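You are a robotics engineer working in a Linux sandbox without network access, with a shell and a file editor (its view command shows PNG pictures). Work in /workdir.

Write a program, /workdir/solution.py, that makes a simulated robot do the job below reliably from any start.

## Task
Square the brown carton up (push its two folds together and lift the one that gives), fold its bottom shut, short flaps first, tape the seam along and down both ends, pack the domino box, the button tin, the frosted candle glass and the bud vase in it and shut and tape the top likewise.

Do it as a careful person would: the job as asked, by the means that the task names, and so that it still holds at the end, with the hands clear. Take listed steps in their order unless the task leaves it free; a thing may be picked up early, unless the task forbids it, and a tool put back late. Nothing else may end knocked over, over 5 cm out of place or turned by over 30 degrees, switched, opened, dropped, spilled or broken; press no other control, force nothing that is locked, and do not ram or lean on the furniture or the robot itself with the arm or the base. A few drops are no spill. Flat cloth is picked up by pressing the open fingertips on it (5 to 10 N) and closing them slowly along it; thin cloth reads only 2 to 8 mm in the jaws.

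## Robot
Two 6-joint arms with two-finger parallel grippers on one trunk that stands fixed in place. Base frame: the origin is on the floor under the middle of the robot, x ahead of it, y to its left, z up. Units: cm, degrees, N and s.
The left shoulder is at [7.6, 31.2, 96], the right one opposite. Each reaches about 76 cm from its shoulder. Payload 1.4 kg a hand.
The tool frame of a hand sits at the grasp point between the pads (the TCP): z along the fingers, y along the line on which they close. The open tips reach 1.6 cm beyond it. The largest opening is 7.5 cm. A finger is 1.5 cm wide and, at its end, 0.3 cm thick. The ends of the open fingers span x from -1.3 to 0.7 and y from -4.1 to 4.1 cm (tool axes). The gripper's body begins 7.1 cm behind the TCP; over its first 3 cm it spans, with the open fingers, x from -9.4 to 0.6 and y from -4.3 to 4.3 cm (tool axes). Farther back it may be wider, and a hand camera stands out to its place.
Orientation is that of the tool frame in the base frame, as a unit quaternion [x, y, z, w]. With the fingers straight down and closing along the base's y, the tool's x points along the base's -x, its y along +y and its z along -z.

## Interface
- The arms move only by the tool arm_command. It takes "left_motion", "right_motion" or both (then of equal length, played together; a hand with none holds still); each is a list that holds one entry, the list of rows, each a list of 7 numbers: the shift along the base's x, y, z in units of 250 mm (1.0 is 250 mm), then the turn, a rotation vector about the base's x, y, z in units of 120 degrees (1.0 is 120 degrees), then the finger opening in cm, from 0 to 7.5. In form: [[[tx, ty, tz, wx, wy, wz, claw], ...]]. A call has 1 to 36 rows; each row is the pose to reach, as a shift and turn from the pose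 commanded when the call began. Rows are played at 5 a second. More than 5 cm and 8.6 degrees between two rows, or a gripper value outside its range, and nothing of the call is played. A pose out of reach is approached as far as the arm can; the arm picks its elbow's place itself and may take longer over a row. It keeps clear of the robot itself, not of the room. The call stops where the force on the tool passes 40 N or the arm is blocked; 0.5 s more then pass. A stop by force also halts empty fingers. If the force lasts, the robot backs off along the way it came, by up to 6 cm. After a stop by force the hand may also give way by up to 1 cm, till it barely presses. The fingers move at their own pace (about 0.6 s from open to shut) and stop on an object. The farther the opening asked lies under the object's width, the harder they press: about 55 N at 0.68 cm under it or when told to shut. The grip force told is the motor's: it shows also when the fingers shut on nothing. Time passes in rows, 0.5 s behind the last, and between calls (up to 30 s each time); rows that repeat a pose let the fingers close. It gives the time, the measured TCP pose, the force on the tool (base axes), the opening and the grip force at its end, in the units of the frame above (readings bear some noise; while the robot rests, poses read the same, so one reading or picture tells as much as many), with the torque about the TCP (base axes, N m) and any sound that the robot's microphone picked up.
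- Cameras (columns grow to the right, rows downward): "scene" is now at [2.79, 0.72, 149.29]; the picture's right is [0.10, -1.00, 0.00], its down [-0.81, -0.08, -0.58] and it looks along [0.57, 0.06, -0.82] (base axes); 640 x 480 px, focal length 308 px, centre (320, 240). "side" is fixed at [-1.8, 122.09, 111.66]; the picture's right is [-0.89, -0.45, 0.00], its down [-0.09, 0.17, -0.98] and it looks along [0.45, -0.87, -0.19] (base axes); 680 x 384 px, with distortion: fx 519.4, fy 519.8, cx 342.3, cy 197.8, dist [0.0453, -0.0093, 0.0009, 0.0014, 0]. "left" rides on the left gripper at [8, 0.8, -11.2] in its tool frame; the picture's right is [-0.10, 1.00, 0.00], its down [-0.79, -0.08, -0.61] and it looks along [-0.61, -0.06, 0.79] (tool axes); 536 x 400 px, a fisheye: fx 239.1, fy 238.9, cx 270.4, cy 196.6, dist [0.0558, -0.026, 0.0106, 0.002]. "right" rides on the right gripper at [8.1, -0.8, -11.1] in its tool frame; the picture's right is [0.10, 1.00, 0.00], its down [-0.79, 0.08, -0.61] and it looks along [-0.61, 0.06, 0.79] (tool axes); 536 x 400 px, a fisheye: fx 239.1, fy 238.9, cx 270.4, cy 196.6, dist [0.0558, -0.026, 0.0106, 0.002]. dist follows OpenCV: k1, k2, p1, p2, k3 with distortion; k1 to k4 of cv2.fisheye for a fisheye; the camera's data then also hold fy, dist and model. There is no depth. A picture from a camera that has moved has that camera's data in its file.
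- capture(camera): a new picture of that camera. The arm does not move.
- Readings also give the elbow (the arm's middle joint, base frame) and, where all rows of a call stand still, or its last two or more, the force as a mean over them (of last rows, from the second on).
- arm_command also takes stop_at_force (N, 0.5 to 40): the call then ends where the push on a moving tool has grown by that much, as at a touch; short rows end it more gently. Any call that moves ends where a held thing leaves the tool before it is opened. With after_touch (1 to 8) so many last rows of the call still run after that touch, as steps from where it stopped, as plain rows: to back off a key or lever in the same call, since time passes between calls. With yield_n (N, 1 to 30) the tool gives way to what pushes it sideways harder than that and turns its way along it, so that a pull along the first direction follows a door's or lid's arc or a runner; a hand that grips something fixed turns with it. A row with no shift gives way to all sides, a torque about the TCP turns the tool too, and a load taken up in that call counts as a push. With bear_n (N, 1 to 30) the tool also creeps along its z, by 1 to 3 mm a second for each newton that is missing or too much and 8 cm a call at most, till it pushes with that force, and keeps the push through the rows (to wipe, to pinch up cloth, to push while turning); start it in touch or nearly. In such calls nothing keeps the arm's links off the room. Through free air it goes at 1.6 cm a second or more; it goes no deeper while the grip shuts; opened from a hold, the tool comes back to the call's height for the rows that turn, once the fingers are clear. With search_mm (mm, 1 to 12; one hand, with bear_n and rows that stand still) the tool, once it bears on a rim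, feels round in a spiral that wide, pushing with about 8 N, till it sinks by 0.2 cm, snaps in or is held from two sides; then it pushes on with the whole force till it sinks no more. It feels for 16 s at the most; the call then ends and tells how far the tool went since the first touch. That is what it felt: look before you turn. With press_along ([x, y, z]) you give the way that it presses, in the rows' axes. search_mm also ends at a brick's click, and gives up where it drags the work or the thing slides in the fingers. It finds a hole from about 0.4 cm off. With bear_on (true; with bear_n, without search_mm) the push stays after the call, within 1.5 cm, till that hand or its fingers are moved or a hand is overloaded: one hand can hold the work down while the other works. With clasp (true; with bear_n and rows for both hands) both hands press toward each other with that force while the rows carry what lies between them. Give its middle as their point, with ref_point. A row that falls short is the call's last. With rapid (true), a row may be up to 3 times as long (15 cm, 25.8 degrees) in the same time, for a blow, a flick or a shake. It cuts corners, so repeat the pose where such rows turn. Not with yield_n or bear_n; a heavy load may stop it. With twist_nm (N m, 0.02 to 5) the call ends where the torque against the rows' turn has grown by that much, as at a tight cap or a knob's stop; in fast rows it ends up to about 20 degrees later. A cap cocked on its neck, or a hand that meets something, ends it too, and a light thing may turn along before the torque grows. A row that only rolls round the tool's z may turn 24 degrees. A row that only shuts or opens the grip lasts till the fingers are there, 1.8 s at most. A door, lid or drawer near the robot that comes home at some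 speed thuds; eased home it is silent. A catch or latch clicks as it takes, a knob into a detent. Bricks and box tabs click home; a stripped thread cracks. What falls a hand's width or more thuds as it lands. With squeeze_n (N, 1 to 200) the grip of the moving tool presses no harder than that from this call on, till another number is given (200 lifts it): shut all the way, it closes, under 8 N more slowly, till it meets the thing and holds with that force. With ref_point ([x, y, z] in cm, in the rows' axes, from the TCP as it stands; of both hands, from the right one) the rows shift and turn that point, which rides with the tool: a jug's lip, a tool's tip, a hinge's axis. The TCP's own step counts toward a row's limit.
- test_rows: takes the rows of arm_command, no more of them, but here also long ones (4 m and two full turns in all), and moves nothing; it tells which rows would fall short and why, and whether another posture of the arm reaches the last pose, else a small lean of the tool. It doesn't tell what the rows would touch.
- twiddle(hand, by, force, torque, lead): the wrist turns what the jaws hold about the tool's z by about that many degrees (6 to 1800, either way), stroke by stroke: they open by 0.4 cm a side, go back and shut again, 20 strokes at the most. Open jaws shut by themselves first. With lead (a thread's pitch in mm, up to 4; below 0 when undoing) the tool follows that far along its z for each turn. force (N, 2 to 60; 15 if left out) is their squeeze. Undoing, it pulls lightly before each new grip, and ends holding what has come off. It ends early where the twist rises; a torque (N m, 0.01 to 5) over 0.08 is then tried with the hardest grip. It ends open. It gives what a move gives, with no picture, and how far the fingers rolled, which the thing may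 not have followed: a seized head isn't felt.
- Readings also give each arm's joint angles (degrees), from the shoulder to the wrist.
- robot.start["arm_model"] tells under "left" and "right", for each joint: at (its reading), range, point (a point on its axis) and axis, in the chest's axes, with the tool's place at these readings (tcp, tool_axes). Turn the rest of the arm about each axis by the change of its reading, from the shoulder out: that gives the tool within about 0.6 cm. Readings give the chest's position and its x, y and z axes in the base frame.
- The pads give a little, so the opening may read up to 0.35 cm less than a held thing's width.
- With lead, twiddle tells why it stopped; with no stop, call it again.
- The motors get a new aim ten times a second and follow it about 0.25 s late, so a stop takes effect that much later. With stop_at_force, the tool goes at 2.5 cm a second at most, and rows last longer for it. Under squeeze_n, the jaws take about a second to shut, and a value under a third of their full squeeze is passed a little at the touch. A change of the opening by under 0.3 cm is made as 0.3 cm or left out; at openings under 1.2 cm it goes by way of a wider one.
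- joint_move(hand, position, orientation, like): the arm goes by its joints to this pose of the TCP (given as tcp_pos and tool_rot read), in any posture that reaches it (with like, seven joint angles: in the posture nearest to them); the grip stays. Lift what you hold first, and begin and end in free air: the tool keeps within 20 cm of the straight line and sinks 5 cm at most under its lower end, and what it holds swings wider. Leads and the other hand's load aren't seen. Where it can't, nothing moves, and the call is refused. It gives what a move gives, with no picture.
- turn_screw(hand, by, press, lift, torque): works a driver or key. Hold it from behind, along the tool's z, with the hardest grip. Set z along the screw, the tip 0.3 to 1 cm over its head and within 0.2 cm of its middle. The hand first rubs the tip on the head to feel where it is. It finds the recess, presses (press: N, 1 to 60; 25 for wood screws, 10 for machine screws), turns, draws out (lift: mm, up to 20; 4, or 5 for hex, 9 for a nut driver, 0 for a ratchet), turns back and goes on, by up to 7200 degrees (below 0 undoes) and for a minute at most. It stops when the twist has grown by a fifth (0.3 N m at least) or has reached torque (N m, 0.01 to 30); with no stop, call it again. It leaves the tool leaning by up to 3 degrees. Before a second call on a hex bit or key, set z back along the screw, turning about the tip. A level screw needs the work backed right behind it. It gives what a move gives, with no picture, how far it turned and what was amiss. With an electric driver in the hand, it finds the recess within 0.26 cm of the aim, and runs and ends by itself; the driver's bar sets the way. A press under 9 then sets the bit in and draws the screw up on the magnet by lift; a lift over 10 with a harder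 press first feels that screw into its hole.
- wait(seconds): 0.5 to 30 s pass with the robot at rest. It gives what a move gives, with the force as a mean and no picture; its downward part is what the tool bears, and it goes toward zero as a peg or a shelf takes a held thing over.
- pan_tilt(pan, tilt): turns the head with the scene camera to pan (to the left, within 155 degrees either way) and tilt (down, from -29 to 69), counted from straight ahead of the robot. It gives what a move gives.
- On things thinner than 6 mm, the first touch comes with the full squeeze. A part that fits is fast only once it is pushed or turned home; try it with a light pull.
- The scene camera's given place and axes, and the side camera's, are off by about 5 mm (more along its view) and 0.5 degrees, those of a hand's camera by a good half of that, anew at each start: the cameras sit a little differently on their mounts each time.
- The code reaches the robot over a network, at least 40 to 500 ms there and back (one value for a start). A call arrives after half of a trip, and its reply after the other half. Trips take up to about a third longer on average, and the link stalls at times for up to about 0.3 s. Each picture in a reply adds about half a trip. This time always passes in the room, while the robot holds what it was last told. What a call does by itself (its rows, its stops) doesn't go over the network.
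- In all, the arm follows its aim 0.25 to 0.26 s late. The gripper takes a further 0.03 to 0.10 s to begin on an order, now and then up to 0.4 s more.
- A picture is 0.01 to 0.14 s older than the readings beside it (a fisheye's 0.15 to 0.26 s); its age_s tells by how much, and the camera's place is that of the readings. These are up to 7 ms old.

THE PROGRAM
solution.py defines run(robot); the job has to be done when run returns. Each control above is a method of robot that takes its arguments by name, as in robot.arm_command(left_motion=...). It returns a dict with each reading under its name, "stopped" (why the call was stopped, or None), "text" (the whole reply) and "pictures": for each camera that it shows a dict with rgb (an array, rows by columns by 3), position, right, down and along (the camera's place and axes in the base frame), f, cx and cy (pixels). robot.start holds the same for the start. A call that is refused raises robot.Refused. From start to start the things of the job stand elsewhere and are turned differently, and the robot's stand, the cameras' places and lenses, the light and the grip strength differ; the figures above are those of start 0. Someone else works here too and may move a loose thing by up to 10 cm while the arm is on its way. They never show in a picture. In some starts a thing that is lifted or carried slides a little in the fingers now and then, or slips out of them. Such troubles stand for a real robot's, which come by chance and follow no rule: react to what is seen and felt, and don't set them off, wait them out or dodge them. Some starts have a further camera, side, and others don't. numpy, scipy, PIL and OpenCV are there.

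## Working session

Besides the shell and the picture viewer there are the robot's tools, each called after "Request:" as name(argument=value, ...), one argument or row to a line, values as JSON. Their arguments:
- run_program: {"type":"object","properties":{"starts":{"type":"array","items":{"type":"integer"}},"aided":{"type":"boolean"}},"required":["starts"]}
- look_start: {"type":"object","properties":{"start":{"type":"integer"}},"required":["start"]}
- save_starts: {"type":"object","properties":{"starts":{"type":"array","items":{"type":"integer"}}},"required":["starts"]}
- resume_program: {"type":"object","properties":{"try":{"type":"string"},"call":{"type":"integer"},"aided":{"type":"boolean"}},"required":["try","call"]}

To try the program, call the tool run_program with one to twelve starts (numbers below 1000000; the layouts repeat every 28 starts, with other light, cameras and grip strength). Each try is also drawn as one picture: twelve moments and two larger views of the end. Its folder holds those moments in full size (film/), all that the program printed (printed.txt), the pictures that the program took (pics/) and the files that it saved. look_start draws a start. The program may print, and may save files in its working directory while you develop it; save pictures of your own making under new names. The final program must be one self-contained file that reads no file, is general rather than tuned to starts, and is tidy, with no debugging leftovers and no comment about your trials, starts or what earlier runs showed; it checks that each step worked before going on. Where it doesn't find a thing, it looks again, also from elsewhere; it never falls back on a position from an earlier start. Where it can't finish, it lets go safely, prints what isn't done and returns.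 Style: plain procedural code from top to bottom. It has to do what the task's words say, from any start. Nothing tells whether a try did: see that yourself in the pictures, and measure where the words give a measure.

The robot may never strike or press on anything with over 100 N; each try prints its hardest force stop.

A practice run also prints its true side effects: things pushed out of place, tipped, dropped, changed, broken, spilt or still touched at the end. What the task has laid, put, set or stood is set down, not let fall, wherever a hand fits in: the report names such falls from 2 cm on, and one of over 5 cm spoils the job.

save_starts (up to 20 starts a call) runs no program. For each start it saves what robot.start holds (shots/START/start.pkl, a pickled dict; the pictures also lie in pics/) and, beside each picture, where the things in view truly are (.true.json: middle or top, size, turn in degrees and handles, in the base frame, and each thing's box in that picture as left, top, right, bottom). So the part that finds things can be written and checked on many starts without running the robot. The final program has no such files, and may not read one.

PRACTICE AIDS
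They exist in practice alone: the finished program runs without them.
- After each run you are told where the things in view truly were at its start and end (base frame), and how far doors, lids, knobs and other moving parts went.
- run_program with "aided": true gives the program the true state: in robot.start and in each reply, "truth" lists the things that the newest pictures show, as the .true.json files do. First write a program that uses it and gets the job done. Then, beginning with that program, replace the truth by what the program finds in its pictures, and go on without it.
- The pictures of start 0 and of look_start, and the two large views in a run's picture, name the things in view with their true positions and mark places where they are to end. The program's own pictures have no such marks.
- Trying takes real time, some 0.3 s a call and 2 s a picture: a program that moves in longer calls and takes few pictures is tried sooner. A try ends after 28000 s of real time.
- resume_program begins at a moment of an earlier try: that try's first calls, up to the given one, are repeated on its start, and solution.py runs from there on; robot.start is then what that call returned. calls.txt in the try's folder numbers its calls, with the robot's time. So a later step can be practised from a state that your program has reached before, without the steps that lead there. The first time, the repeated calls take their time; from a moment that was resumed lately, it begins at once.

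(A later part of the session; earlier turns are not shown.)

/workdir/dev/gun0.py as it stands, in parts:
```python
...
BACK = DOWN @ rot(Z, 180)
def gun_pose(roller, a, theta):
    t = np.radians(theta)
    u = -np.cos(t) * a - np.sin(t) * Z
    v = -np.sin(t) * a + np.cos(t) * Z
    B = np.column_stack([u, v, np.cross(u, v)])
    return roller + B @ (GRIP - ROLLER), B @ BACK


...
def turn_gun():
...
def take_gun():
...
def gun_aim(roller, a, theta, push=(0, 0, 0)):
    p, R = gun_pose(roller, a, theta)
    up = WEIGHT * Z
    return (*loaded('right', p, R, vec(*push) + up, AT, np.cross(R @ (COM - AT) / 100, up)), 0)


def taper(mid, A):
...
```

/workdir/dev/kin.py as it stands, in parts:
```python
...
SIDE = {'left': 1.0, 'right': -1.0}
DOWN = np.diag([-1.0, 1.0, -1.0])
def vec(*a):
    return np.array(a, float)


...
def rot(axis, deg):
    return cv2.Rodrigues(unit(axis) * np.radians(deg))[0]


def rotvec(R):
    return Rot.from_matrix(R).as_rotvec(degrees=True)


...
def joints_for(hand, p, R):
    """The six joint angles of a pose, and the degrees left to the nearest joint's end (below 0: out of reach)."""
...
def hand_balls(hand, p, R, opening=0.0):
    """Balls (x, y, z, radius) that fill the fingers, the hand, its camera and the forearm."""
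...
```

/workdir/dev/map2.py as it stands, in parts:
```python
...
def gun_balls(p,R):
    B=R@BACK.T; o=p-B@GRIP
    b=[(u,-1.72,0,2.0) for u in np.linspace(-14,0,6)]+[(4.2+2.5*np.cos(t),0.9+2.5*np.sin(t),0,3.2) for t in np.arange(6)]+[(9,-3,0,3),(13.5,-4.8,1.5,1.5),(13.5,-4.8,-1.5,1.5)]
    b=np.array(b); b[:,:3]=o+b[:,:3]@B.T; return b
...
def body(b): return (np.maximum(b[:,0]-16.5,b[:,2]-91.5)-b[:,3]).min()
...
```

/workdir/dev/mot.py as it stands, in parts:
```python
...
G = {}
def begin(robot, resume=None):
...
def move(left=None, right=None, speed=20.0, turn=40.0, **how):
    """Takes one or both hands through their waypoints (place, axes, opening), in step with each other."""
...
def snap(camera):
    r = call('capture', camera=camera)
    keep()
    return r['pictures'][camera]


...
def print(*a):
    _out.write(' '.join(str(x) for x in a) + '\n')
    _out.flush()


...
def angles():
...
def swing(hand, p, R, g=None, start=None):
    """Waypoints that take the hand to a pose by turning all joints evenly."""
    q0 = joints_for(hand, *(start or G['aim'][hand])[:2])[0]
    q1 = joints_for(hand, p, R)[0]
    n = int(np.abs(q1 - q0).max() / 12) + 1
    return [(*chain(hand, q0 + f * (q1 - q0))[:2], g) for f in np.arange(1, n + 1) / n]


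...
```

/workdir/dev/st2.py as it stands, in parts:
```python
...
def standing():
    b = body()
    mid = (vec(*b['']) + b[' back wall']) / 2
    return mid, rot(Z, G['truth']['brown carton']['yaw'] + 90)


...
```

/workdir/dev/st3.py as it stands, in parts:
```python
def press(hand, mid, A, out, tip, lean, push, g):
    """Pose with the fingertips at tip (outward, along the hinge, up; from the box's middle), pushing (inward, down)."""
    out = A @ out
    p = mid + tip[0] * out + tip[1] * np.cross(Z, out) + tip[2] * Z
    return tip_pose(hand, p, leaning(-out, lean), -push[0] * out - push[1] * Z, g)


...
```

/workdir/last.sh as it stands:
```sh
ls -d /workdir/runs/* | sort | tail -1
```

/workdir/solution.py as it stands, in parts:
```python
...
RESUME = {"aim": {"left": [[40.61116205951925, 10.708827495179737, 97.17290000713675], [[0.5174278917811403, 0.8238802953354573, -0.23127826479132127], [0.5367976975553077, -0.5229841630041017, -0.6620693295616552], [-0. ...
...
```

```bash
cd /workdir && cat dev/gun0.py dev/st1.py dev/st2.py dev/st3.py dev/map2.py dev/cam.py
```

```text
GRIP = vec(-5.3, -1.72, -0.7)
ROLLER = vec(14.1, -5.1, 0)
BACK = DOWN @ rot(Z, 180)


def gun_pose(roller, a, theta):
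    t = np.radians(theta)
    u = -np.cos(t) * a - np.sin(t) * Z
    v = -np.sin(t) * a + np.cos(t) * Z
    B = np.column_stack([u, v, np.cross(u, v)])
    return roller + B @ (GRIP - ROLLER), B @ BACK


def roller_now():
    p, R = pose('right')
    return p + R @ BACK.T @ (ROLLER - GRIP)


def settle(hand, p, R, g, n=2, speed=6):
    ap, aR = G['aim'][hand][:2]
    for _ in range(n):
        mp, mR = pose(hand)
        ap, aR = ap + 0.9 * (p - mp), Rot.from_rotvec(0.9 * rotvec(R @ mR.T), degrees=True).as_matrix() @ aR
        move(**{hand: (ap, aR, g)}, speed=speed)


def turn_gun():
    t = G['truth']['red tape gun']
    B = rot(Z, t['yaw'])
    p = vec(*t['centre']) + B @ vec(-8.5, -1.72, -0.7)
    move(right=[(p + 12 * Z, B @ DOWN, 6), (p + 2 * Z, B @ DOWN, 6)])
    move(right=(p - 0.3 * Z, B @ DOWN, 6), speed=4)
    move(right=[(None, None, 0)] * 3)
    p2 = p + vec(1, -8, 0)
    R2 = rot(Z, 48) @ DOWN
    move(right=[(p + 4 * Z, None, 0), (p2 + 4 * Z, R2, 0), (p2 + 0.3 * Z, R2, 0)], speed=8, turn=30)
    move(right=[(None, None, 6)] * 3)
    move(right=(p2 + 12 * Z, R2, 6))
    tell('gun')


def take_gun():
    t = G['truth']['red tape gun']
    B = rot(Z, t['yaw'])
    p = vec(*t['centre']) + B @ GRIP
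    move(right=[(p + 12 * Z, rot(Z, -90) @ B @ DOWN, 6), (p + 12 * Z, B @ BACK, 6), (p + 2 * Z, B @ BACK, 6)])
    settle('right', p + 1.5 * Z, B @ BACK, 6, 1)
    ap, aR, _ = G['aim']['right']
    move(right=(ap - 1.7 * Z, aR, 6), speed=3)
    move(right=[(None, None, 0)] * 4)
    tell('gun')
    move(right=(G['aim']['right'][0] + 14 * Z, None, 0), speed=8)
    tell('gun')


WEIGHT = 5.5
COM = BACK.T @ (vec(3.0, -0.5, 0) - GRIP)
AT = BACK.T @ (ROLLER - GRIP)


def gun_aim(roller, a, theta, push=(0, 0, 0)):
    p, R = gun_pose(roller, a, theta)
    up = WEIGHT * Z
    return (*loaded('right', p, R, vec(*push) + up, AT, np.cross(R @ (COM - AT) / 100, up)), 0)


def taper(mid, A):
    a = A[:, 1]
    S = lambda along, up: mid + along * a + up * Z
    bias = vec(*G.setdefault('mem', {}).get('bias', (0, 0, 0)))
    def go(*steps, speed=5, **how):
        move(right=[gun_aim(S(l, u) + bias, a, th, H * a - V * Z) for l, u, th, H, V in steps], speed=speed, turn=20, **how)
        l, u, th, H, V = steps[-1]
        err = S(l, u) - roller_now()
        bias[:] += 0.7 * A[:, 0] * (err @ A[:, 0])
        G['mem']['bias'] = bias.tolist()
        B = A.T @ pose('right')[1] @ BACK.T
        print('   roller', (A.T @ (roller_now() - mid)).round(1), 'theta', round(np.degrees(np.arctan2(-B[2, 0], -B[1, 0]))), 'lean', round(np.degrees(np.arcsin(B[2, 2]))), 'yaw', round(np.degrees(np.arcsin(B[1, 2])))); angles()
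    return go
def tipped(R, tip):
    return tip - 1.5 * R[:, 2]


def panels(c, B, up=(0, 0, 0, 0), low=(0, 0, 0, 0)):
    """Boxes of the walls and flaps of a square carton; flaps in the order +x, -x, +y, -y."""
    out = {}
    for k, (n, far, half, hinge) in enumerate(((X, 11.17, 7.5, 4.7), (-X, 11.17, 7.5, 4.7), (Y, 7.67, 11, 5.1), (-Y, 7.67, 11, 5.1))):
        along = np.cross(Z, n)
        out['wall%d' % k] = (c + B @ n * far, B @ np.column_stack([n, along, Z]), vec(0.18, half, hinge))
        for name, s, angles in (('up', 1, up), ('low', -1, low)):
            if angles[k] is None:
                continue
            a = np.radians(angles[k])
            d = s * np.cos(a) * Z - np.sin(a) * n
            out[name + str(k)] = (c + B @ (n * far + s * hinge * Z + 3.75 * d), B @ np.column_stack([np.cross(along, d), along, d]), vec(0.18, half - 0.35, 3.75))
    return out


def clear(hand, p, R, g, boxes, skip=()):
    b = hand_balls(hand, p, R, g)
    gaps = {n: gap_to_box(b, *box) for n, box in boxes.items() if n not in skip}
    gaps['table'] = (b[:, 2] - b[:, 3]).min() - 74
    gaps['body'] = (np.maximum(b[:, 0] - 16.5, b[:, 2] - 91.5) - b[:, 3]).min() + 1
    gaps['room'] = joints_for(hand, p, R)[1] / 5
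    n = min(gaps, key=gaps.get)
    return round(gaps[n], 1), n


def square():
    c, A = cframe()
    W = lambda x, y, z: c + A @ vec(x, y, z)
    g = 0.7
    RL = A @ rot(X, -28) @ DOWN
    RR = A @ rot(X, 28) @ DOWN
    TL = lambda y, z: tipped(RL, W(0, y, z))
    TR = lambda y, z: tipped(RR, W(0, y - 0.44 * g, z + 0.23 * g))
    move(left=[(TL(12.4, 16), RL, 0), (TL(12.4, 2), RL, 0)], right=[(TR(-27.4, 16), RR, g), (TR(-27.4, 2), RR, g)])
    move(left=(TL(12.4, -1), RL, 0), right=(TR(-27.4, -1), RR, g), speed=3)
    pl, pr = pose('left')[0] - 1.4 * A[:, 1], pose('right')[0] + 1.4 * A[:, 1]
    steps = ((14, 4, 4, 0), (14, 4, 0, 2.5), (24, 3, 0, 2.5))
    move(left=[(*loaded('left', pl, RL, A @ vec(0, -F, -dl)), 0) for F, dl, dr, lift in steps],
         right=[(*loaded('right', pr + lift * Z, RR, A @ vec(0, F, -dr)), g) for F, dl, dr, lift in steps], speed=5)
    angles()
    shift = lambda a: -A[:, 1] * np.interp(a, (20, 80), (0, 9))
    arc = lambda a: W(0, -11 - 15 * np.cos(np.radians(a)), 15 * np.sin(np.radians(a))) + shift(a)
    off = pr - arc(2)
    for pairs in (((20, 16), (30, 10), (42, 7)), ((55, 6), (70, 5), (80, 5))):
        move(left=[(*loaded('left', pl + shift(a), RL, -(F + 3) * A[:, 1] - 2 * Z), 0) for a, F in pairs], right=[(*loaded('right', arc(a) + off, RR, F * unit(W(0, 11, 0) + shift(a) - arc(a))), g) for a, F in pairs], speed=8)
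        angles()
        print('span', np.linalg.norm(pose('left')[0] - pose('right')[0]).round(1), np.linalg.norm(pl - pr).round(1))
    move(right=[(*loaded('right', arc(88) + off, RR, A @ vec(0, 3, -12)), g)], speed=8); angles()
    pl = pose('left')[0]
    move(left=[(pl + A @ vec(0, 2, 1), RL, 0), (pl + A @ vec(0, 4, 12), RL, 0), (pl + A @ vec(-6, 12, 20), RL, 0)], speed=12); angles()
    for seg in (((96, 3, 18), (106, 2, 16), (118, 1, 10), (130, 1, 7), (138, 0, 6)),):
        move(right=[(*loaded('right', arc(a) + off, RR, A @ vec(0, H, -N)), g) for a, H, N in seg], speed=6); angles()
    snap('scene')
    move(right=[(arc(a) + off + 0.5 * Z, RR, g) for a in (120, 105, 90, 75)], speed=8); angles()
    move(right=(arc(60) + off + 6 * Z, RR, g)); angles()


def lying():
    c, A = cframe()
    return c + 7.85 * Z, np.column_stack([A[:, 1], -Z, -A[:, 0]])


def inward(hand, e, i=55):
    return frame(rot(Y, e) @ rot(Z, -SIDE[hand] * i) @ X, -SIDE[hand] * Y)


def eased(hand, tip, R, margin=5):
    """The nearest pose with its fingertips at tip that leaves the wrist joints some room."""
    for _ in range(4):
        q = joints_for(hand, tipped(R, tip), R)[0]
        q[3:] = np.clip(q[3:], LOW[3:] + margin, HIGH[3:] - margin)
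        R = chain(hand, q)[1]
    return tipped(R, tip), R


def body():
    """Middle and axes of the tube from the truth of its walls."""
    T = {t['name']: t for t in G['last'].get('truth') or []}
    return {k: T['brown carton' + k]['centre'] for k in ('', ' back wall', ' left wall', ' right wall') if 'brown carton' + k in T}


def tilt(c, yaw, land, to=None, g=3.0, F=10, lead=2.0):
    A = rot(Z, yaw)
    to = c if to is None else to
    def hands(mid, turned, gap, push):
        out = {}
        for h, s in SIDE.items():
            tip = mid + A @ rot(Y, turned) @ vec(-lead, s * gap, 0)
            out[h] = (*loaded(h, *eased(h, tip, A @ inward(h, 22 + turned)), -s * push * A[:, 1] + 0.08 * push * Z), g)
        return out
    def go(steps, **how):
        move(**{h: [s[h] for s in steps] for h in SIDE}, **how)
    high = hands(c + 12 * Z, 0, 16, 0)
    for h in SIDE:
        for w in swing(h, *high[h]): check(h, *w[:2], g)
        check(h, *hands(c, 0, 14.5, 0)[h])
    move(**{h: swing(h, *high[h]) for h in SIDE})
    go([hands(c, 0, 14.5, 0)], speed=12)
    go([hands(c, 0, 11.6, 0), hands(c, 0, 11.6, F)], speed=4); print(body())
    top = vec(*c[:2], 90)
    end = vec(*to[:2], 90)
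    go([hands(top, 0, 11.6, F)], speed=8); print(body())
    go([hands(end, 0, 11.6, F)], speed=8); print('shifted', body())
    for t in (5, 10, 20, 45, 70, 90):
        go([hands(end, t, 11.6, F)], speed=8, turn=25); print(t, body())
    go([hands(vec(*to[:2], land + 1.5), 90, 11.6, F)], speed=8)
    go([hands(vec(*to[:2], land - 0.8), 90, 11.6, F)], speed=3); print(body())
    go([hands(vec(*to[:2], land - 0.5), 90, 11.6, 0), hands(vec(*to[:2], land), 90, 15, 0)], speed=4); print(body())


def flap_grip(A, hinge, e, s=5.0, lean=45):
    d = A @ rot(Y, e) @ X
    return hinge - s * d, frame(d * np.cos(np.radians(lean)) + A[:, 1] * np.sin(np.radians(lean)), d)


def stand(hinge, yaw, to, to_yaw, depth=17.7, hand='right'):
    A, B = rot(Z, yaw), rot(Z, to_yaw)
    e = 42
    p, R = flap_grip(A, hinge, e)
    n = A @ rot(Y, e) @ Z
    low = lambda x, z: hinge + A @ vec(x, 0, z) - 1.6 * R[:, 2] + 3.75 * n
    for w in (low(-10.5, 6), low(-10.5, -2), p): check(hand, w, R, 7.5)
    move(**{hand: swing(hand, low(-10.5, 6), R, 7.5)})
    move(**{hand: [(low(-10, -2), R, 7.5), (low(-6.5, -1.8), R, 7.5), (p + 0.8 * Z, R, 7.5)]}, speed=7); angles()
    move(**{hand: [(None, None, 0)] * 5}, squeeze_n=30); angles()
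    end = vec(*to, 74 + depth) + 7.5 * B[:, 0]
    move(**{hand: [(*flap_grip(A, hinge + 5 * Z, 65), 0), (*flap_grip(B, end + B @ vec(-8, 0, 6.5), 90), 0), (*flap_grip(B, end + B @ vec(-1, 0, 3.5), 95), 0)]}, speed=8, turn=30); angles()
    move(**{hand: [(*flap_grip(B, end + B @ vec(-1, 0, 1.0), 95), 0), (*flap_grip(B, end + B @ vec(0, 0, -1), 95), 0)]}, speed=4); angles()


def standing():
    b = body()
    mid = (vec(*b['']) + b[' back wall']) / 2
    return mid, rot(Z, G['truth']['brown carton']['yaw'] + 90)


def poke(hinge, out, a, lean, s=5.0, push=0.0, hand='left', g=6.0):
    """Pose with the shut fingertips on a flap's outer face, the flap being folded in by a degrees."""
    a = np.radians(a)
    d, n = -out * np.sin(a) + Z * np.cos(a), out * np.cos(a) + Z * np.sin(a)
    R = frame(-out * np.sin(np.radians(lean)) - Z * np.cos(np.radians(lean)), out)
    return (*loaded(hand, tipped(R, hinge + s * d + 0.5 * n), R, -push * n), g)


def cam_pose(hand, hinge, A, inw, up, lean, pitch, push=0.0, along=0.0):
    out = SIDE[hand] * A[:, 1]
    d = A @ rot(Y, pitch) @ X
    R = frame(d * np.cos(np.radians(lean)) - out * np.sin(np.radians(lean)), out)
    a = np.arctan2(inw, up)
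    return (*loaded(hand, tipped(R, hinge - inw * out + up * Z + along * A[:, 0]), R, -push * (out * np.cos(a) + Z * np.sin(a))), 0)


def pinch_pose(hinge, out, a, pitch=60, s=5.0, along=0.0):
    """Pose of a hand that pinches a flap folded in by a degrees; the hand leans along the hinge toward the robot."""
    a = np.radians(a)
    d = -out * np.sin(a) + Z * np.cos(a)
    t = np.cross(Z, out)
    t = t * np.sign(t[0])
    z = t * np.cos(np.radians(pitch)) - d * np.sin(np.radians(pitch))
    return hinge + s * d + along * t, frame(z, -t - 0.01 * d)


def wrist():
    r = G['last']
    print('      M', r['left_moment'], r['right_moment'])


def tip_pose(hand, tip, R, push=(0, 0, 0), g=0.0):
    R = reachable(hand, tipped(R, tip), R, 4)
    return (*loaded(hand, tipped(R, tip), R, push), g)


def leaning(toward, lean, x=None):
    """Tool axes with the fingers down, leaning by lean degrees so that they point toward this side; camera behind."""
    return frame(toward * np.sin(np.radians(lean)) - Z * np.cos(np.radians(lean)), -toward if x is None else x)


def flap_point(hinge, out, a, s=5.5):
    a = np.radians(a)
    d, n = -out * np.sin(a) + Z * np.cos(a), out * np.cos(a) + Z * np.sin(a)
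    return hinge + s * d + 0.5 * n, n


def press(hand, mid, A, out, tip, lean, push, g):
    """Pose with the fingertips at tip (outward, along the hinge, up; from the box's middle), pushing (inward, down)."""
    out = A @ out
    p = mid + tip[0] * out + tip[1] * np.cross(Z, out) + tip[2] * Z
    return tip_pose(hand, p, leaning(-out, lean), -push[0] * out - push[1] * Z, g)


def on_flap(hand, mid, A, out, a, lean, F, g, s=5.5, along=0.0, drag=2.0):
    far, high = (11.2, 4.7) if abs(out[1]) > 0.5 else (7.7, 5.1)
    c, n = np.cos(np.radians(a)), np.sin(np.radians(a))
    return press(hand, mid, A, out, (far - s * n + 0.5 * c, along, high + s * c + 0.5 * n), lean, (F * c, F * n), g)


def steer(mid, A, to, B, F=5):
    def hands(mid, A, gap, z, F):
        return {h: press(h, mid, A, s * Y, (gap, 0, z), 45, (F, 0), 6) for h, s in SIDE.items()}
    def go(steps, **how):
        move(**{h: [s[h] for s in steps] for h in SIDE}, **how)
    go([hands(mid, A, 15, 9, 0), hands(mid, A, 14, 1, 0)])
    spin = rotvec(B @ A.T)[2]
    go([hands(mid, A, 11.7, 1, 0), hands(mid, A, 11.7, 1, F)] + [hands(mid + f * (to - mid), rot(Z, f * spin) @ A, 11.7, 1, F) for f in np.linspace(0, 1, 5)[1:]], speed=6, turn=20); angles()
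    go([hands(to, B, 14, 1, 0), hands(to, B, 15, 12, 0)], speed=10); angles()


def tip_of(hand):
    p, R = pose(hand)
    return p + 1.5 * R[:, 2]


def fold(hand, mid, A, out, steps, rest=3.5):
    other = 'left' if hand == 'right' else 'right'
    far, high = (11.2, 4.7) if abs(out[1]) > 0.5 else (7.7, 5.1)
    back = lambda F, gap=0.5, z=rest: press(other, mid, A, -out, (far + gap, 0, z), 45, (F, 0), 6)
    move(**{hand: [press(hand, mid, A, out, (far + 6, 0, 16), 25, (0, 0), 4), press(hand, mid, A, out, (far + 5, 0, 10.5), 20, (0, 0), 4)], other: [back(0, 4.5, 16), back(0, 3)]})
    for inward, up, lean, H, V in steps:
        move(**{hand: press(hand, mid, A, out, (far - inward, 0, high + up), lean, (H, V), 4), other: back(max(1.5, H - 2))}, speed=5)
        d = tip_of(hand) - mid
        print('   to', inward, up, 'at', (far - d @ A @ out).round(1), (d[2] - high).round(1), 'back', ((mid - tip_of(other)) @ A @ out - far).round(1), felt(hand).round(1)); angles()
    move(**{hand: [on_flap(hand, mid, A, out, 50, 45, 0, 4), press(hand, mid, A, out, (far + 2, 0, 16), 45, (0, 0), 4)], other: [back(0, 3), back(0, 4.5, 16)]}, speed=12); angles()
from tl import *
exec(open('dev/st1.py').read());exec(open('dev/st2.py').read());exec(open('dev/st3.py').read());exec(open('dev/gun0.py').read())
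s=open('dev/mot.py').read(); exec(s[s.index('def reachable'):s.index('def project')])
def arm_balls(hand,p,R):
    q=joints_for(hand,p,R)[0]; _,_,pts,ax=chain(hand,q)
    return np.array([(*(pts[1]+f*(pts[2]-pts[1])),5.5) for f in np.linspace(0,1,7)]+[(*pts[2],6.5)])
def gun_balls(p,R):
    B=R@BACK.T; o=p-B@GRIP
    b=[(u,-1.72,0,2.0) for u in np.linspace(-14,0,6)]+[(4.2+2.5*np.cos(t),0.9+2.5*np.sin(t),0,3.2) for t in np.arange(6)]+[(9,-3,0,3),(13.5,-4.8,1.5,1.5),(13.5,-4.8,-1.5,1.5)]
    b=np.array(b); b[:,:3]=o+b[:,:3]@B.T; return b
def gap(a,b): return (np.linalg.norm(a[:,None,:3]-b[None,:,:3],axis=2)-a[:,None,3]-b[None,:,3]).min()
def body(b): return (np.maximum(b[:,0]-16.5,b[:,2]-91.5)-b[:,3]).min()
if __name__=='__main__':
  for zc in (86.6,79.45):
    print('z',zc)
    for xc in (42,45):
      for yc in (-8,-13,-18):
        row=[]
        for yaw in (30,40,50,60,70,80):
            mid=vec(xc,yc,zc);A=rot(Z,yaw);a=A[:,1]
            P=lambda l,u,th,H=0,V=0: gun_aim(mid+l*a+u*Z,a,th,H*a-V*Z)[:2]
            N=lambda l,u,th: gun_pose(mid+l*a+u*Z,a,th)
            st=min(joints_for('right',*p)[1] for p in (P(-15.5,0.5,84),P(-15.5,8,75),P(-12.6,0.5,84,7),P(-12.6,7,84,5)))
            en=min(joints_for('right',*p)[1] for p in (P(9,6.7,45,0,6),P(12.6,5,38,-7),P(12.6,0.5,38,-7),P(14,0.5,40)))
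            Rl=leaning(-A[:,0],45); pl=tipped(Rl,mid+A@vec(2.5,-2,5.6))
            lr=min(joints_for('left',pl,Rl)[1],joints_for('left',*loaded('left',pl,Rl,-20*Z))[1])
            L=np.vstack([hand_balls('left',pl,Rl,4),arm_balls('left',pl,Rl)])
            c=99;bd=99
            for n in (N(9,6.7,45),N(12.6,5,38),N(12.6,0.5,38)):
                Rb=np.vstack([hand_balls('right',*n,2.2),gun_balls(*n)])
                c=min(c,gap(L,Rb));bd=min(bd,body(Rb))
            row.append('%3d %3d %3d %3d %3d'%(st,en,lr,c,bd))
        print(xc,'%3d'%yc,' | '.join(row))


def project(pic, pts):
    """Pixels at which a picture shows these points."""
    d = np.asarray(pts, float) - pic['position']
    x, y, z = d @ np.asarray(pic['right']), d @ np.asarray(pic['down']), d @ np.asarray(pic['along'])
    if pic.get('model') == 'fisheye':
        r = np.hypot(x, y) + 1e-9
        a = np.arctan2(r, z)
        k = pic['dist']
        s = a * (1 + k[0] * a ** 2 + k[1] * a ** 4 + k[2] * a ** 6 + k[3] * a ** 8) / r
    else:
        s = 1 / np.maximum(z, 1e-3)
    return np.stack([pic['cx'] + pic['f'] * x * s, pic['cy'] + pic.get('fy', pic['f']) * y * s], -1)


def rays(pic, px):
    px = np.asarray(px, float)
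    x, y = (px[..., 0] - pic['cx']) / pic['f'], (px[..., 1] - pic['cy']) / pic.get('fy', pic['f'])
    z = np.ones_like(x)
    if pic.get('model') == 'fisheye':
        r = np.hypot(x, y) + 1e-9
        a, k = r.copy(), pic['dist']
        for _ in range(8):
            a = r / (1 + k[0] * a ** 2 + k[1] * a ** 4 + k[2] * a ** 6 + k[3] * a ** 8)
        x, y, z = x * np.sin(a) / r, y * np.sin(a) / r, np.cos(a)
    d = x[..., None] * pic['right'] + y[..., None] * pic['down'] + z[..., None] * pic['along']
    return d / np.linalg.norm(d, axis=-1, keepdims=True)


def on_level(pic, px, z):
    d = rays(pic, px)
    return pic['position'] + d * ((z - pic['position'][2]) / d[..., 2])[..., None]


def plane_view(pic, origin, u, v, us, vs, image=None):
    """The picture laid on a plane: columns run along u, rows along v."""
    pts = np.asarray(origin, float) + us[None, :, None] * np.asarray(u, float) + vs[:, None, None] * np.asarray(v, float)
    px = project(pic, pts).astype(np.float32)
    return cv2.remap(pic['rgb'] if image is None else image, px[..., 0], px[..., 1], cv2.INTER_LINEAR)
```

```bash
cd /workdir && cat mk.sh lg py vw.py zv.py tl.py; cat dev/main.py; ls runs | tail -20
```

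```text
#!/bin/bash
# usage: mk.sh main.py [run_dir call]
cat dev/kin.py dev/mot.py $EXTRA > solution.py
if [ -n "$2" ]; then echo "RESUME = $(cat runs/$2*/state_$3.json)" >> solution.py; else echo "RESUME = None" >> solution.py; fi
cat $1 >> solution.py
#!/bin/bash
# lg [n]: compact tail of the last log
tail -n ${1:-40} $(bash /workdir/last.sh)/log.txt | sed -e 's/ \+/ /g' -e 's/\[ /[/g' -e 's/\. / /g' -e 's/\.\]/]/g' -e 's/ \]/]/g' | cut -c1-${2:-200}
#!/bin/bash
cd /workdir; PYTHONPATH=$PYTHONPATH:/workdir exec python "$@"
import sys,subprocess
from tl import *
# vw.py N [cols] [cam]: the last N pictures of the last run
r=subprocess.check_output(['bash','/workdir/last.sh']).decode().strip().split('/')[-1][:3]
n=int(sys.argv[1]);cols=int(sys.argv[2]) if len(sys.argv)>2 else 2;cam=sys.argv[3] if len(sys.argv)>3 else ''
fs=pics(r,cam)[-n:]
mont([bgr(gam(load(f)['rgb'],0.7)) for f in fs],'v/a.png',cols,labels=[f.split('/')[-1] for f in fs])
import sys,subprocess
from tl import *
# zv.py N cam x y z fov [cols]: the last N pictures of a camera, zoomed on a point
r=subprocess.check_output(['bash','/workdir/last.sh']).decode().strip().split('/')[-1][:3]
n=int(sys.argv[1]);cam=sys.argv[2];t=[float(v) for v in sys.argv[3:6]];fov=float(sys.argv[6]);cols=int(sys.argv[7]) if len(sys.argv)>7 else 4
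fs=pics(r,cam)[-n:]
mont([bgr(gam(pin(load(f),t,fov,300),0.7)) for f in fs],'v/a.png',cols,labels=[f.split('/')[-1] for f in fs])
import json,glob,cv2,numpy as np,pickle
exec(open('/workdir/dev/kin.py').read());exec(open('/workdir/dev/cam.py').read())
from mont import mont
np.set_printoptions(suppress=True,linewidth=200,precision=2)
def load(f):
    p=json.load(open(f[:-4]+'.json'))
    p={k:(np.array(v) if isinstance(v,list) else v) for k,v in p.items()}
    p['rgb']=cv2.imread(f)[...,::-1].copy();return p
def pics(run,cam=''):
    return sorted(glob.glob(f'/workdir/runs/{run}*/pics/*{cam}.png'),key=lambda f:int(f.split('/')[-1].split('_')[0]))
def bgr(a): return np.ascontiguousarray(a[...,::-1])
def gam(a,g=0.6): return (255*(a/255.)**g).astype(np.uint8)
def pin(p,target,fov=30,n=400,up=Z):
    a=unit(np.asarray(target,float)-p['position']);u=unit(np.cross(a,up));v=np.cross(a,u)
    s=np.linspace(-1,1,n)*np.tan(np.radians(fov/2))
    return plane_view(p,p['position']+a,u,v,s,s)
def rec(run):
    f=open(glob.glob(f'/workdir/runs/{run}*/rec.pkl')[0],'rb');o=[]
    while 1:
        try:o.append(pickle.load(f))
        except EOFError: return o
def trace(run,a=0,b=999,names=('left wall',)):
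    for e in rec(run):
        if a<=e['n']<=b:
            r=e['r'];T=e['truth'];c=T.get('brown carton',{})
            print(e['n'],r['time'],'L',r['left_tcp_pos'],r['left_force'],'R',r['right_tcp_pos'],r['right_force'],[T.get('brown carton '+n,{}).get('now') for n in names],c.get('centre'),c.get('yaw'),c.get('tilt'))
def truth(s):
    T={}
    for f in glob.glob(f'/workdir/shots/{s}/pics/*.true.json'):
        t=json.load(open(f))
        for e in (t if isinstance(t,list) else t['things']): T[e['name']]=e
    return T
def run(robot):
    begin(robot, RESUME)
    snap('scene')
    mid, A = standing()
    go = taper(mid, A)
    go((9, 6.7, 45, 0, 6))
    side = lambda z, F: press('left', mid, A, X, (1.5, -3, z), 40, (0, F), 5)
    move(left=[(G['aim']['left'][0] + vec(6, 0, 2), None, 5)] + swing('left', *press('left', mid, A, X, (10, -3, 11), 40, (0, 0), 5), start=(G['aim']['left'][0] + vec(6, 0, 2), G['aim']['left'][1])))
    move(left=side(8, 0))
    move(left=[side(5.6, 0), side(5.6, 20)], speed=6); angles()
    snap('scene')
    go((11, 6.7, 40, 0, 6))
    go((12.3, 6.0, 38, -3, 4))
    go((12.6, 4.5, 38, -7, 0))
    go((12.6, 0.5, 38, -7, 0))
    snap('left')
    for th in (46, 52, 58, 64):
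        go((12.6, 0.5, th, -7, 0))
    go((18, 1, 50, 0, 0))
    snap('scene')
    go((22, 12, 70, 0, 0))
    snap('scene')
046_start30
047_start30
048_start30
049_start30
050_start30
051_start30
052_start30
053_start30
054_start30
055_start30
056_start30
057_start30
058_start30
059_start30
060_start30
061_start30
062_start30
063_start30
064_start30
065_start30
```

View /workdir/start0/pics/000_scene.png

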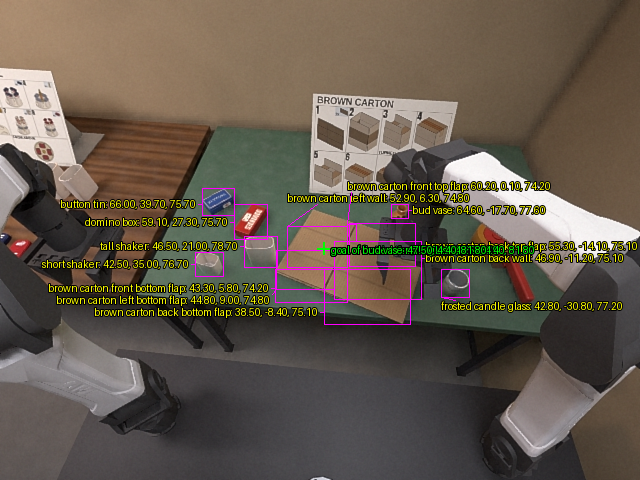

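```bash
cd /workdir && sed -i "s/exec(s\[s.index('def reachable'):s.index('def project')\])/exec(s[s.index('def reachable'):])/" dev/map2.py && time ./py dev/map2.py
```

```text
z 86.6
42  -8  39  32 -99  -6   4 |  41  29 -76  -4   3 |  33  26 -50   0   3 |  23  17 -25   4   3 |  14   8  10   4   3 |   6   3  26   4   3
42 -13  39  30 -123  -6   4 |  35  27 -97  -2   3 |  25  19 -70   2   3 |  16   9 -42   4   3 |   8   2 -16   4   3 |   0   2  22   4   3
42 -18  36  27 -151  -4   4 |  26  20 -123   0   3 |  17  10 -93   4   3 |   9   2 -64   4   3 |   1   2 -37   4   3 | -103 -16 -13   4  -4
45  -8  40  34 -122  -5   7 |  42  29 -99  -5   6 |  33  25 -73   0   5 |  23  19 -46   4   5 |  14   9 -20   4   5 |   6   4  18   4   5
45 -13  41  30 -147  -5   7 |  35  26 -121  -3   6 |  25  20 -92   1   5 |  16  10 -64   4   5 |   8   3 -36   4   5 |   0   2 -11   4   5
45 -18  38  27 -175  -4   7 |  28  22 -146  -1   6 |  18  11 -116   3   5 |  10   4 -85   4   5 |   2   2 -57   4   5 | -102  -1 -31   4   2
z 79.45
42  -8  21  20 -82  -6   1 |  23  12 -59  -5   0 |  27   4 -33   0   0 |  23  -2   1   4   0 |  14 -11  27   4   0 |   6 -19  41   4   0
42 -13  21  13 -107  -7   1 |  24   6 -80  -2   0 |  25   0 -53   2   0 |  16  -8 -25   4   0 |   8 -16  15   4   0 |   0 -20  37   4  -6
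42 -18  22   7 -134  -6   1 |  25   0 -106  -1   0 |  17  -6 -76   4   0 |   9 -14 -47   4   0 |   1 -21 -20   4  -7 | -96 -59  19   4 -21
45  -8  22  20 -106  -5   1 |  25  12 -82  -5   1 |  30   4 -56   0   0 |  23  -3 -29   4   0 |  14 -12  11   4   0 |   6 -20  34   4   0
45 -13  23  14 -130  -6   1 |  26   6 -104  -3   1 |  25  -1 -75   1   0 |  16  -9 -47   4   0 |   8 -18 -19   4   0 |   0 -17  21   4   0
45 -18  24   8 -158  -6   1 |  28   0 -129  -2   1 |  18  -6 -98   3   0 |  10 -15 -68   4   0 |   2 -15 -40   4   0 | -95 -32 -15   4  -9
real	0m1.290s
user	0m1.218s
sys	0m0.107s
```

```bash
cd /workdir && sed -i "s/for xc in (42,45):/for xc in (45,48,51):/; s/for yc in (-8,-13,-18):/for yc in (-5,0,5):/; s/for yaw in (30,40,50,60,70,80):/for yaw in (60,70,80,90,100):/" dev/map2.py && ./py dev/map2.py
```

```text
z 86.6
45  -5  27  24 -37   2   5 |  18  14 -12   4   5 |   9   7  19   4   5 |   1   4  32   4   4 | -127   3  42   4   5
45   0  34  25 -25   0   5 |  24  22   3   4   5 |  15  14  20   4   5 |   6   8  32   4   4 |  -9   6  41   4   5
45   5  40  28 -21  -1   5 |  30  23   2   2   5 |  20  20  18   4   5 |  -1  16  30   4   4 |  -9  11  39   4   5
48  -5  27  23 -60   2   6 |  17  17 -33   4   6 |   9   9   2   4   6 |  -8   6  26   4   6 | -132   1  37   4   6
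48   0  33  25 -48   0   6 |  23  21 -22   4   6 |  14  17  11   4   6 |  -8  11  26   4   6 | -133  10  37   4   6
48   5  39  28 -39  -1   6 |  29  22 -15   1   6 |  10  19  10   4   6 |  -8  17  24   4   6 |  -9  15  35   4   6
51  -5  26  22 -84   1   6 |  17  20 -55   4   6 |  -6  12 -28   4   6 |  -9   9   8   4   6 | -133   0  30   4   7
51   0  32  24 -71   0   6 |  22  20 -45   3   6 |  -8  18 -19   4   6 |  -9  15  18   4   6 | -134  10  31   4   7
51   5  38  28 -63  -3   6 |  17  22 -38   1   6 |  -8  18 -12   4   6 |  -9  16  17   4   6 |  -9  15  30   4   7
z 79.45
45  -5  27   0 -20   3   0 |  18  -9  19   4   0 |   9 -17  34   4   0 |   1 -23  46   4   0 | -109 -23  55   4   0
45   0  34   5  -3   0   0 |  24  -2  20   4   0 |  15 -11  34   4   0 |   6 -18  46   4   0 |  -7 -21  52   4   0
45   5  36  12   0  -2   0 |  30   3  18   3   0 |  20  -5  32   4   0 |  11 -13  44   4   0 |  -9 -17  49   4   0
48  -5  27   0 -43   2   1 |  17  -9 -16   4   0 |   9 -17  25   4   0 |   0 -21  40   4   1 | -134 -20  51   4   1
48   0  33   6 -30   0   1 |  23  -3   7   4   0 |  14 -11  27   4   0 |   1 -17  40   4   1 | -137 -18  51   4   1
48   5  39  12 -22  -3   1 |  29   3   8   2   0 |  19  -5  25   4   0 |  -8 -12  39   4   1 |  -9 -15  48   4   1
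51  -5  26   0 -66   1   1 |  17  -8 -38   4   1 |   8 -15 -12   4   1 |  -9 -19  28   4   1 | -137 -16  44   4   1
51   0  32   6 -54   0   1 |  22  -2 -28   3   1 |  10 -10  13   4   1 |  -9 -15  34   4   1 | -138 -15  46   4   1
51   5  38  12 -46  -3   1 |  28   3 -21   1   1 |  -8  -4  16   4   1 |  -9 -10  32   4   1 |  -9 -12  45   4   1
```

View /workdir/start0/pics/000_side.png

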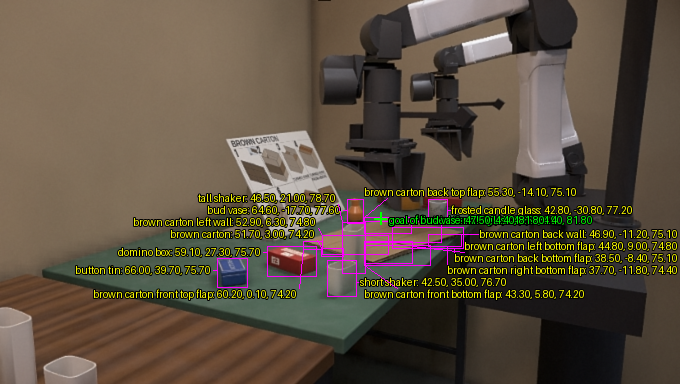

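```bash
cd /workdir
cat > dev/map3.py <<'EOF'
from dev.map2 import *
import dev.map2 as M
def setgrip(u,tilt,base):
    M.GRIP=vec(u,-1.72,-0.7); M.BACK=rot(Y,-tilt)@base
    M.COM=M.BACK.T@(vec(3.0,-0.5,0)-M.GRIP); M.AT=M.BACK.T@(M.ROLLER-M.GRIP)
def rooms(mid,yaw,show=False):
    A=rot(Z,yaw);a=A[:,1]
    P=lambda l,u,th,H=0,V=0: M.gun_aim(mid+l*a+u*Z,a,th,H*a-V*Z)[:2]
    N=lambda l,u,th: M.gun_pose(mid+l*a+u*Z,a,th)
    S=[P(-15.5,0.5,84),P(-15.5,8,75),P(-12.6,0.5,84,7),P(-12.6,7,84,5)]
    E=[P(9,6.7,45,0,6),P(12.6,5,40,-7),P(12.6,0.5,40,-7),P(14,0.5,50),N(12.6,0.5,40)]
    if show:
        for p in S+E: q,r=joints_for('right',*p); print(q.round(0),round(r),p[0].round(0))
    bd=min(body(np.vstack([hand_balls('right',*n,2.2)[:-7],gun_balls(*n)])) for n in (N(12.6,5,40),N(12.6,0.5,40)))
    return min(joints_for('right',*p)[1] for p in S),min(joints_for('right',*p)[1] for p in E),bd
if __name__=='__main__':
  rooms(vec(46,0,79.45),80,True)
  for name,base in (('rev',DOWN@rot(Z,180)),('nat',DOWN)):
    for u in (-5.3,):
      for tilt in (-20,0,15,30,45):
        setgrip(u,tilt,base)
        print(name,u,'tilt',tilt,'z',M.BACK[:,2].round(2),' | '.join('%3d %3d %2d/%3d %3d'%(*rooms(vec(46,0,79.45),yaw),*rooms(vec(46,0,86.6),yaw)[:2]) for yaw in (50,60,70,80,90,100)))
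EOF
./py dev/map3.py
```

```text
[ 12.  51.  67. -37.  22.  -7.] 20 [ 63.  -2. 104.]
[ 14.  38.  73. -31.  24. -16.] 22 [ 60.  -2. 112.]
[ 15.  46.  80. -33.  17.   3.] 15 [ 56.   0. 100.]
[ 15.  40.  72. -24.  19.   0.] 17 [ 57.  -0. 108.]
[ 52. -11. 156. -53.  62. -43.] 19 [ 26.   4. 101.]
[ 63. -10. 162. -75.  81. -60.] 13 [ 25.   4. 107.]
[ 63.   8. 165. -97.  81. -60.] -9 [ 25.   4. 102.]
[ 60.  -1. 163. -83.  70. -43.] 5 [ 23.   5. 102.]
[ 65.  10. 167. -87.  75. -50.] 1 [21.  5. 95.]
rev -5.3 tilt -20 z [-0.34  0.   -0.94] -10 -15  0/  2   1 |  -7 -23  0/  3  -4 |  -5 -35  0/  4 -10 |  -4 -48  0/  4 -19 |  -8 -67  0/ -8 -37 | -167 -106  0/-174 -114
rev -5.3 tilt 0 z [ 0.  0. -1.]  31  16  1/ 44  32 |  33   7  0/ 33  27 |  24  -1  0/ 24  23 |  14  -8  0/ 14  14 |   6 -14  0/  6   9 |  -8 -15  1/ -9   7
rev -5.3 tilt 15 z [ 0.26  0.   -0.97]  46  37  1/ 46  37 |  36  34  1/ 36  46 |  27  25  1/ 22  33 |  19  13  1/ -9  22 |  -9   4  1/ -9  16 |  -9   0  1/ -9  14
rev -5.3 tilt 30 z [ 0.5   0.   -0.87]  49  25  1/ 24  25 |  35  33  1/ -9  33 |  13  37  1/ -9  42 |  -9  23  2/ -9  34 |  -9  12  1/ -9  25 |  -9   5  2/ -9  20
rev -5.3 tilt 45 z [ 0.71  0.   -0.71]  15  17  3/ -9  17 |  -9  23  3/ -9  23 |  -9  30  2/ -9  30 |  -9  37  2/ -9  39 |  -9  23  1/ -9  36 |  -9  13  2/ -9  28
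nat -5.3 tilt -20 z [-0.34  0.   -0.94] -61 -24  2/-61 -20 | -54 -31  1/-54 -23 | -46 -38  1/-46 -28 | -35 -47  2/-35 -36 | -19 -60  1/-19 -54 | -17 -92  2/-10 -83
nat -5.3 tilt 0 z [ 0.  0. -1.] -61 -20 -1/-61 -20 | -61 -20  0/-61 -20 | -61 -20  0/-61 -20 | -61 -27  0/-61 -20 | -61 -30  1/-61 -20 | -61 -28  2/-61 -20
nat -5.3 tilt 15 z [ 0.26  0.   -0.97] -50 -26  0/-50 -26 | -45 -23  0/-45 -23 | -39 -20  0/-39 -20 | -31 -16  0/-31 -16 | -18 -10  0/-18 -10 |  -9   1  1/ -9   1
nat -5.3 tilt 30 z [ 0.5   0.   -0.87] -41 -38  1/-41 -38 | -33 -31  0/-33 -31 | -25 -24  0/-25 -24 | -15 -17  0/-15 -17 |  -9  -7  0/ -9  -7 |  -9   3  1/ -9   6
nat -5.3 tilt 45 z [ 0.71  0.   -0.71] -35 -55  0/-35 -55 | -26 -44  0/-26 -44 | -17 -33  0/-17 -33 |  -9 -23  0/ -9 -23 |  -9 -10  0/ -9 -10 |  -9   4  1/ -9   4
```

```bash
cd /workdir && ls runs/058*/ | grep -v state | head; for r in 058 061; do f=$(ls runs/$r*/*.py 2>/dev/null | head -1); [ -n "$f" ] && sed -n '/^def run/,$p' $f; done; cat runs/058*/state_86.json 2>/dev/null | head -c 600; cat runs/057*/state_86.json | head -c 900
```

```text
calls.txt
film
film.png
log.txt
pics
printed.txt
rec.pkl
solution.py
def run(robot):
    begin(robot, RESUME)
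    snap('scene')
    mid, A = standing()
    hold = lambda z, F, g: press('left', mid, A, Y, (5, 0, z), 45, (0, F), g)
    move(left=swing('left', *hold(16, 0, 6)), right=swing('right', vec(42, -38, 97), DOWN, 6))
    move(left=[hold(9.5, 0, 6), hold(7.5, 12, 6)], speed=6); angles()
    move(left=[hold(6, 18, 4.5), hold(6, 20, 3.5)], speed=6); angles()
    snap('scene')
    turn_gun()
    take_gun()
    snap('scene'); angles()
    mid, A = standing()
    a = A[:, 1]
    S = lambda along, up: mid + along * a + up * Z
    first = gun_aim(S(-19, 6), a, 80)
    move(right=[(G['aim']['right'][0] + 8 * Z, None, 0)] , speed=10)
    move(right=swing('right', *first), speed=12, turn=30)
    print('roller', (A.T @ (roller_now() - mid)).round(1)); tell('gun')
    snap('scene'); snap('right'); snap('left')
def run(robot):
    begin(robot, RESUME)
    snap('scene')
    mid, A = standing()
    go = taper(mid, A)
    go((-15, 0.5, 86, 0, 0))
    go((-12.6, 0.5, 86, 7, 0))
    go((-12.6, 5.0, 86, 7, -2))
    go((-12.4, 6.6, 84, 3, -2))
    go((-11.5, 6.9, 80, 2, 1))
    snap('left')
    go((-10, 6.7, 75, 2, 6))
    go((-3, 6.7, 75, 2, 6))
    snap('left')
    hold = lambda l, z, F, g: press('left', mid, A, Y, (l, 0, z), 45, (0, F), g)
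    side = lambda z, F: press('left', mid, A, X, (6, -2, z), 50, (0, F), 6)
    move(left=[hold(5, 6, 0, 3.5), hold(8, 12, 0, 3.5)], speed=8); angles()
    snap('left'); snap('scene')
    move(left=swing('left', *side(10, 0)))
    move(left=[side(6, 0), side(6, 15)], speed=6); angles()
    go((9, 6.7, 55, 2, 6))
    snap('left'); snap('scene')
{"aim": {"left": [[53.66511898413609, 2.6046532050317444, 103.85216518294459], [[0.834565303179429, 0.5254827454987591, 0.16543469682057058], [0.525482745498759, -0.6691306063588581, -0.525482745498759], [-0.16543469682057127, 0.5254827454987586, -0.8345653031794291]], 6], "right": [[38.549682949339335, -15.246738254423502, 103.66100439900558], [[-0.4731467892558149, -0.7431448254773941, 0.473146789255815], [-0.5254827454987587, 0.6691306063588581, 0.5254827454987587], [-0.7071067811865476, -8.774388271506627e-17, -0.7071067811865475]], 4]}, "n": 86, "mem": {}}
```

```bash
cd /workdir && sed -i 's/^BACK = DOWN @ rot(Z, 180)/BACK = rot(Y, -10) @ DOWN @ rot(Z, 180)/' dev/gun0.py && cat >> dev/st3.py <<'EOF'


def steer_long(mid, A, to, B, F=5, z=1):
    def hands(mid, A, gap, z, F):
        return {h: press(h, mid, A, s * X, (gap, 0, z), 45, (F, 0), 7) for h, s in SIDE.items()}
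    def go(steps, **how):
        move(**{h: [s[h] for s in steps] for h in SIDE}, **how)
    go([hands(mid, A, 12, 12, 0), hands(mid, A, 11, z, 0)])
    spin = rotvec(B @ A.T)[2]
    go([hands(mid, A, 8.2, z, 0), hands(mid, A, 8.2, z, F)] + [hands(mid + f * (to - mid), rot(Z, f * spin) @ A, 8.2, z, F) for f in np.linspace(0, 1, 5)[1:]], speed=6, turn=20); angles()
    go([hands(to, B, 11, z, 0), hands(to, B, 12, 14, 0)], speed=10); angles()
EOF
cat > dev/main.py <<'EOF'
def run(robot):
    begin(robot, RESUME)
    snap('scene')
    mid, A = standing()
    steer_long(mid, A, vec(45, 0, mid[2]), rot(Z, 75))
    snap('scene')
    mid, A = standing()
    hold = lambda z, F, g: press('left', mid, A, Y, (5, 0, z), 45, (0, F), g)
    move(left=swing('left', *hold(16, 0, 6)), right=swing('right', vec(42, -38, 97), DOWN, 6))
    move(left=[hold(9.5, 0, 6), hold(7.5, 12, 6)], speed=6); angles()
    move(left=[hold(6, 18, 4.5), hold(6, 20, 3.5)], speed=6); angles()
    snap('scene')
    turn_gun()
    take_gun()
    snap('scene'); angles()
    mid, A = standing()
    a = A[:, 1]
    S = lambda along, up: mid + along * a + up * Z
    first = gun_aim(S(-17, 6), a, 80)
    move(right=[(G['aim']['right'][0] + 8 * Z, None, 0)] , speed=10)
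    move(right=swing('right', *first), speed=12, turn=30)
    snap('scene')
    go = taper(mid, A)
    go((-15, 0.5, 86, 0, 0))
    go((-12.6, 0.5, 86, 7, 0))
    go((-12.6, 5.0, 86, 7, -2))
    go((-12.4, 6.6, 84, 3, -2))
    go((-11.5, 6.9, 80, 2, 1))
    snap('left'); snap('scene')
    go((-10, 6.7, 75, 0, 6))
    go((-2, 6.7, 75, 0, 6))
    snap('left')
    hold = lambda l, z, F, g: press('left', mid, A, Y, (l, 0, z), 45, (0, F), g)
    side = lambda z, F: press('left', mid, A, X, (5.5, -2, z), 45, (0, F), 6)
    move(left=[hold(5, 6, 0, 3.5), hold(8, 12, 0, 3.5)], speed=8); angles()
    snap('scene')
    move(left=swing('left', *press('left', mid, A, X, (10, -2, 11), 45, (0, 0), 6)))
    move(left=[side(8, 0), side(6, 0), side(6, 20)], speed=6); angles()
    go((9, 6.7, 45, 0, 6))
    snap('left'); snap('scene')
    go((11, 6.7, 40, 0, 6))
    go((12.3, 6.0, 38, -3, 4))
    go((12.6, 4.5, 38, -7, 0))
    go((12.6, 0.5, 38, -7, 0))
    snap('left'); snap('scene')
EOF
EXTRA="dev/st1.py dev/st2.py dev/st3.py dev/gun0.py" ./mk.sh dev/main.py 057 86
```

```text
(no output)
```

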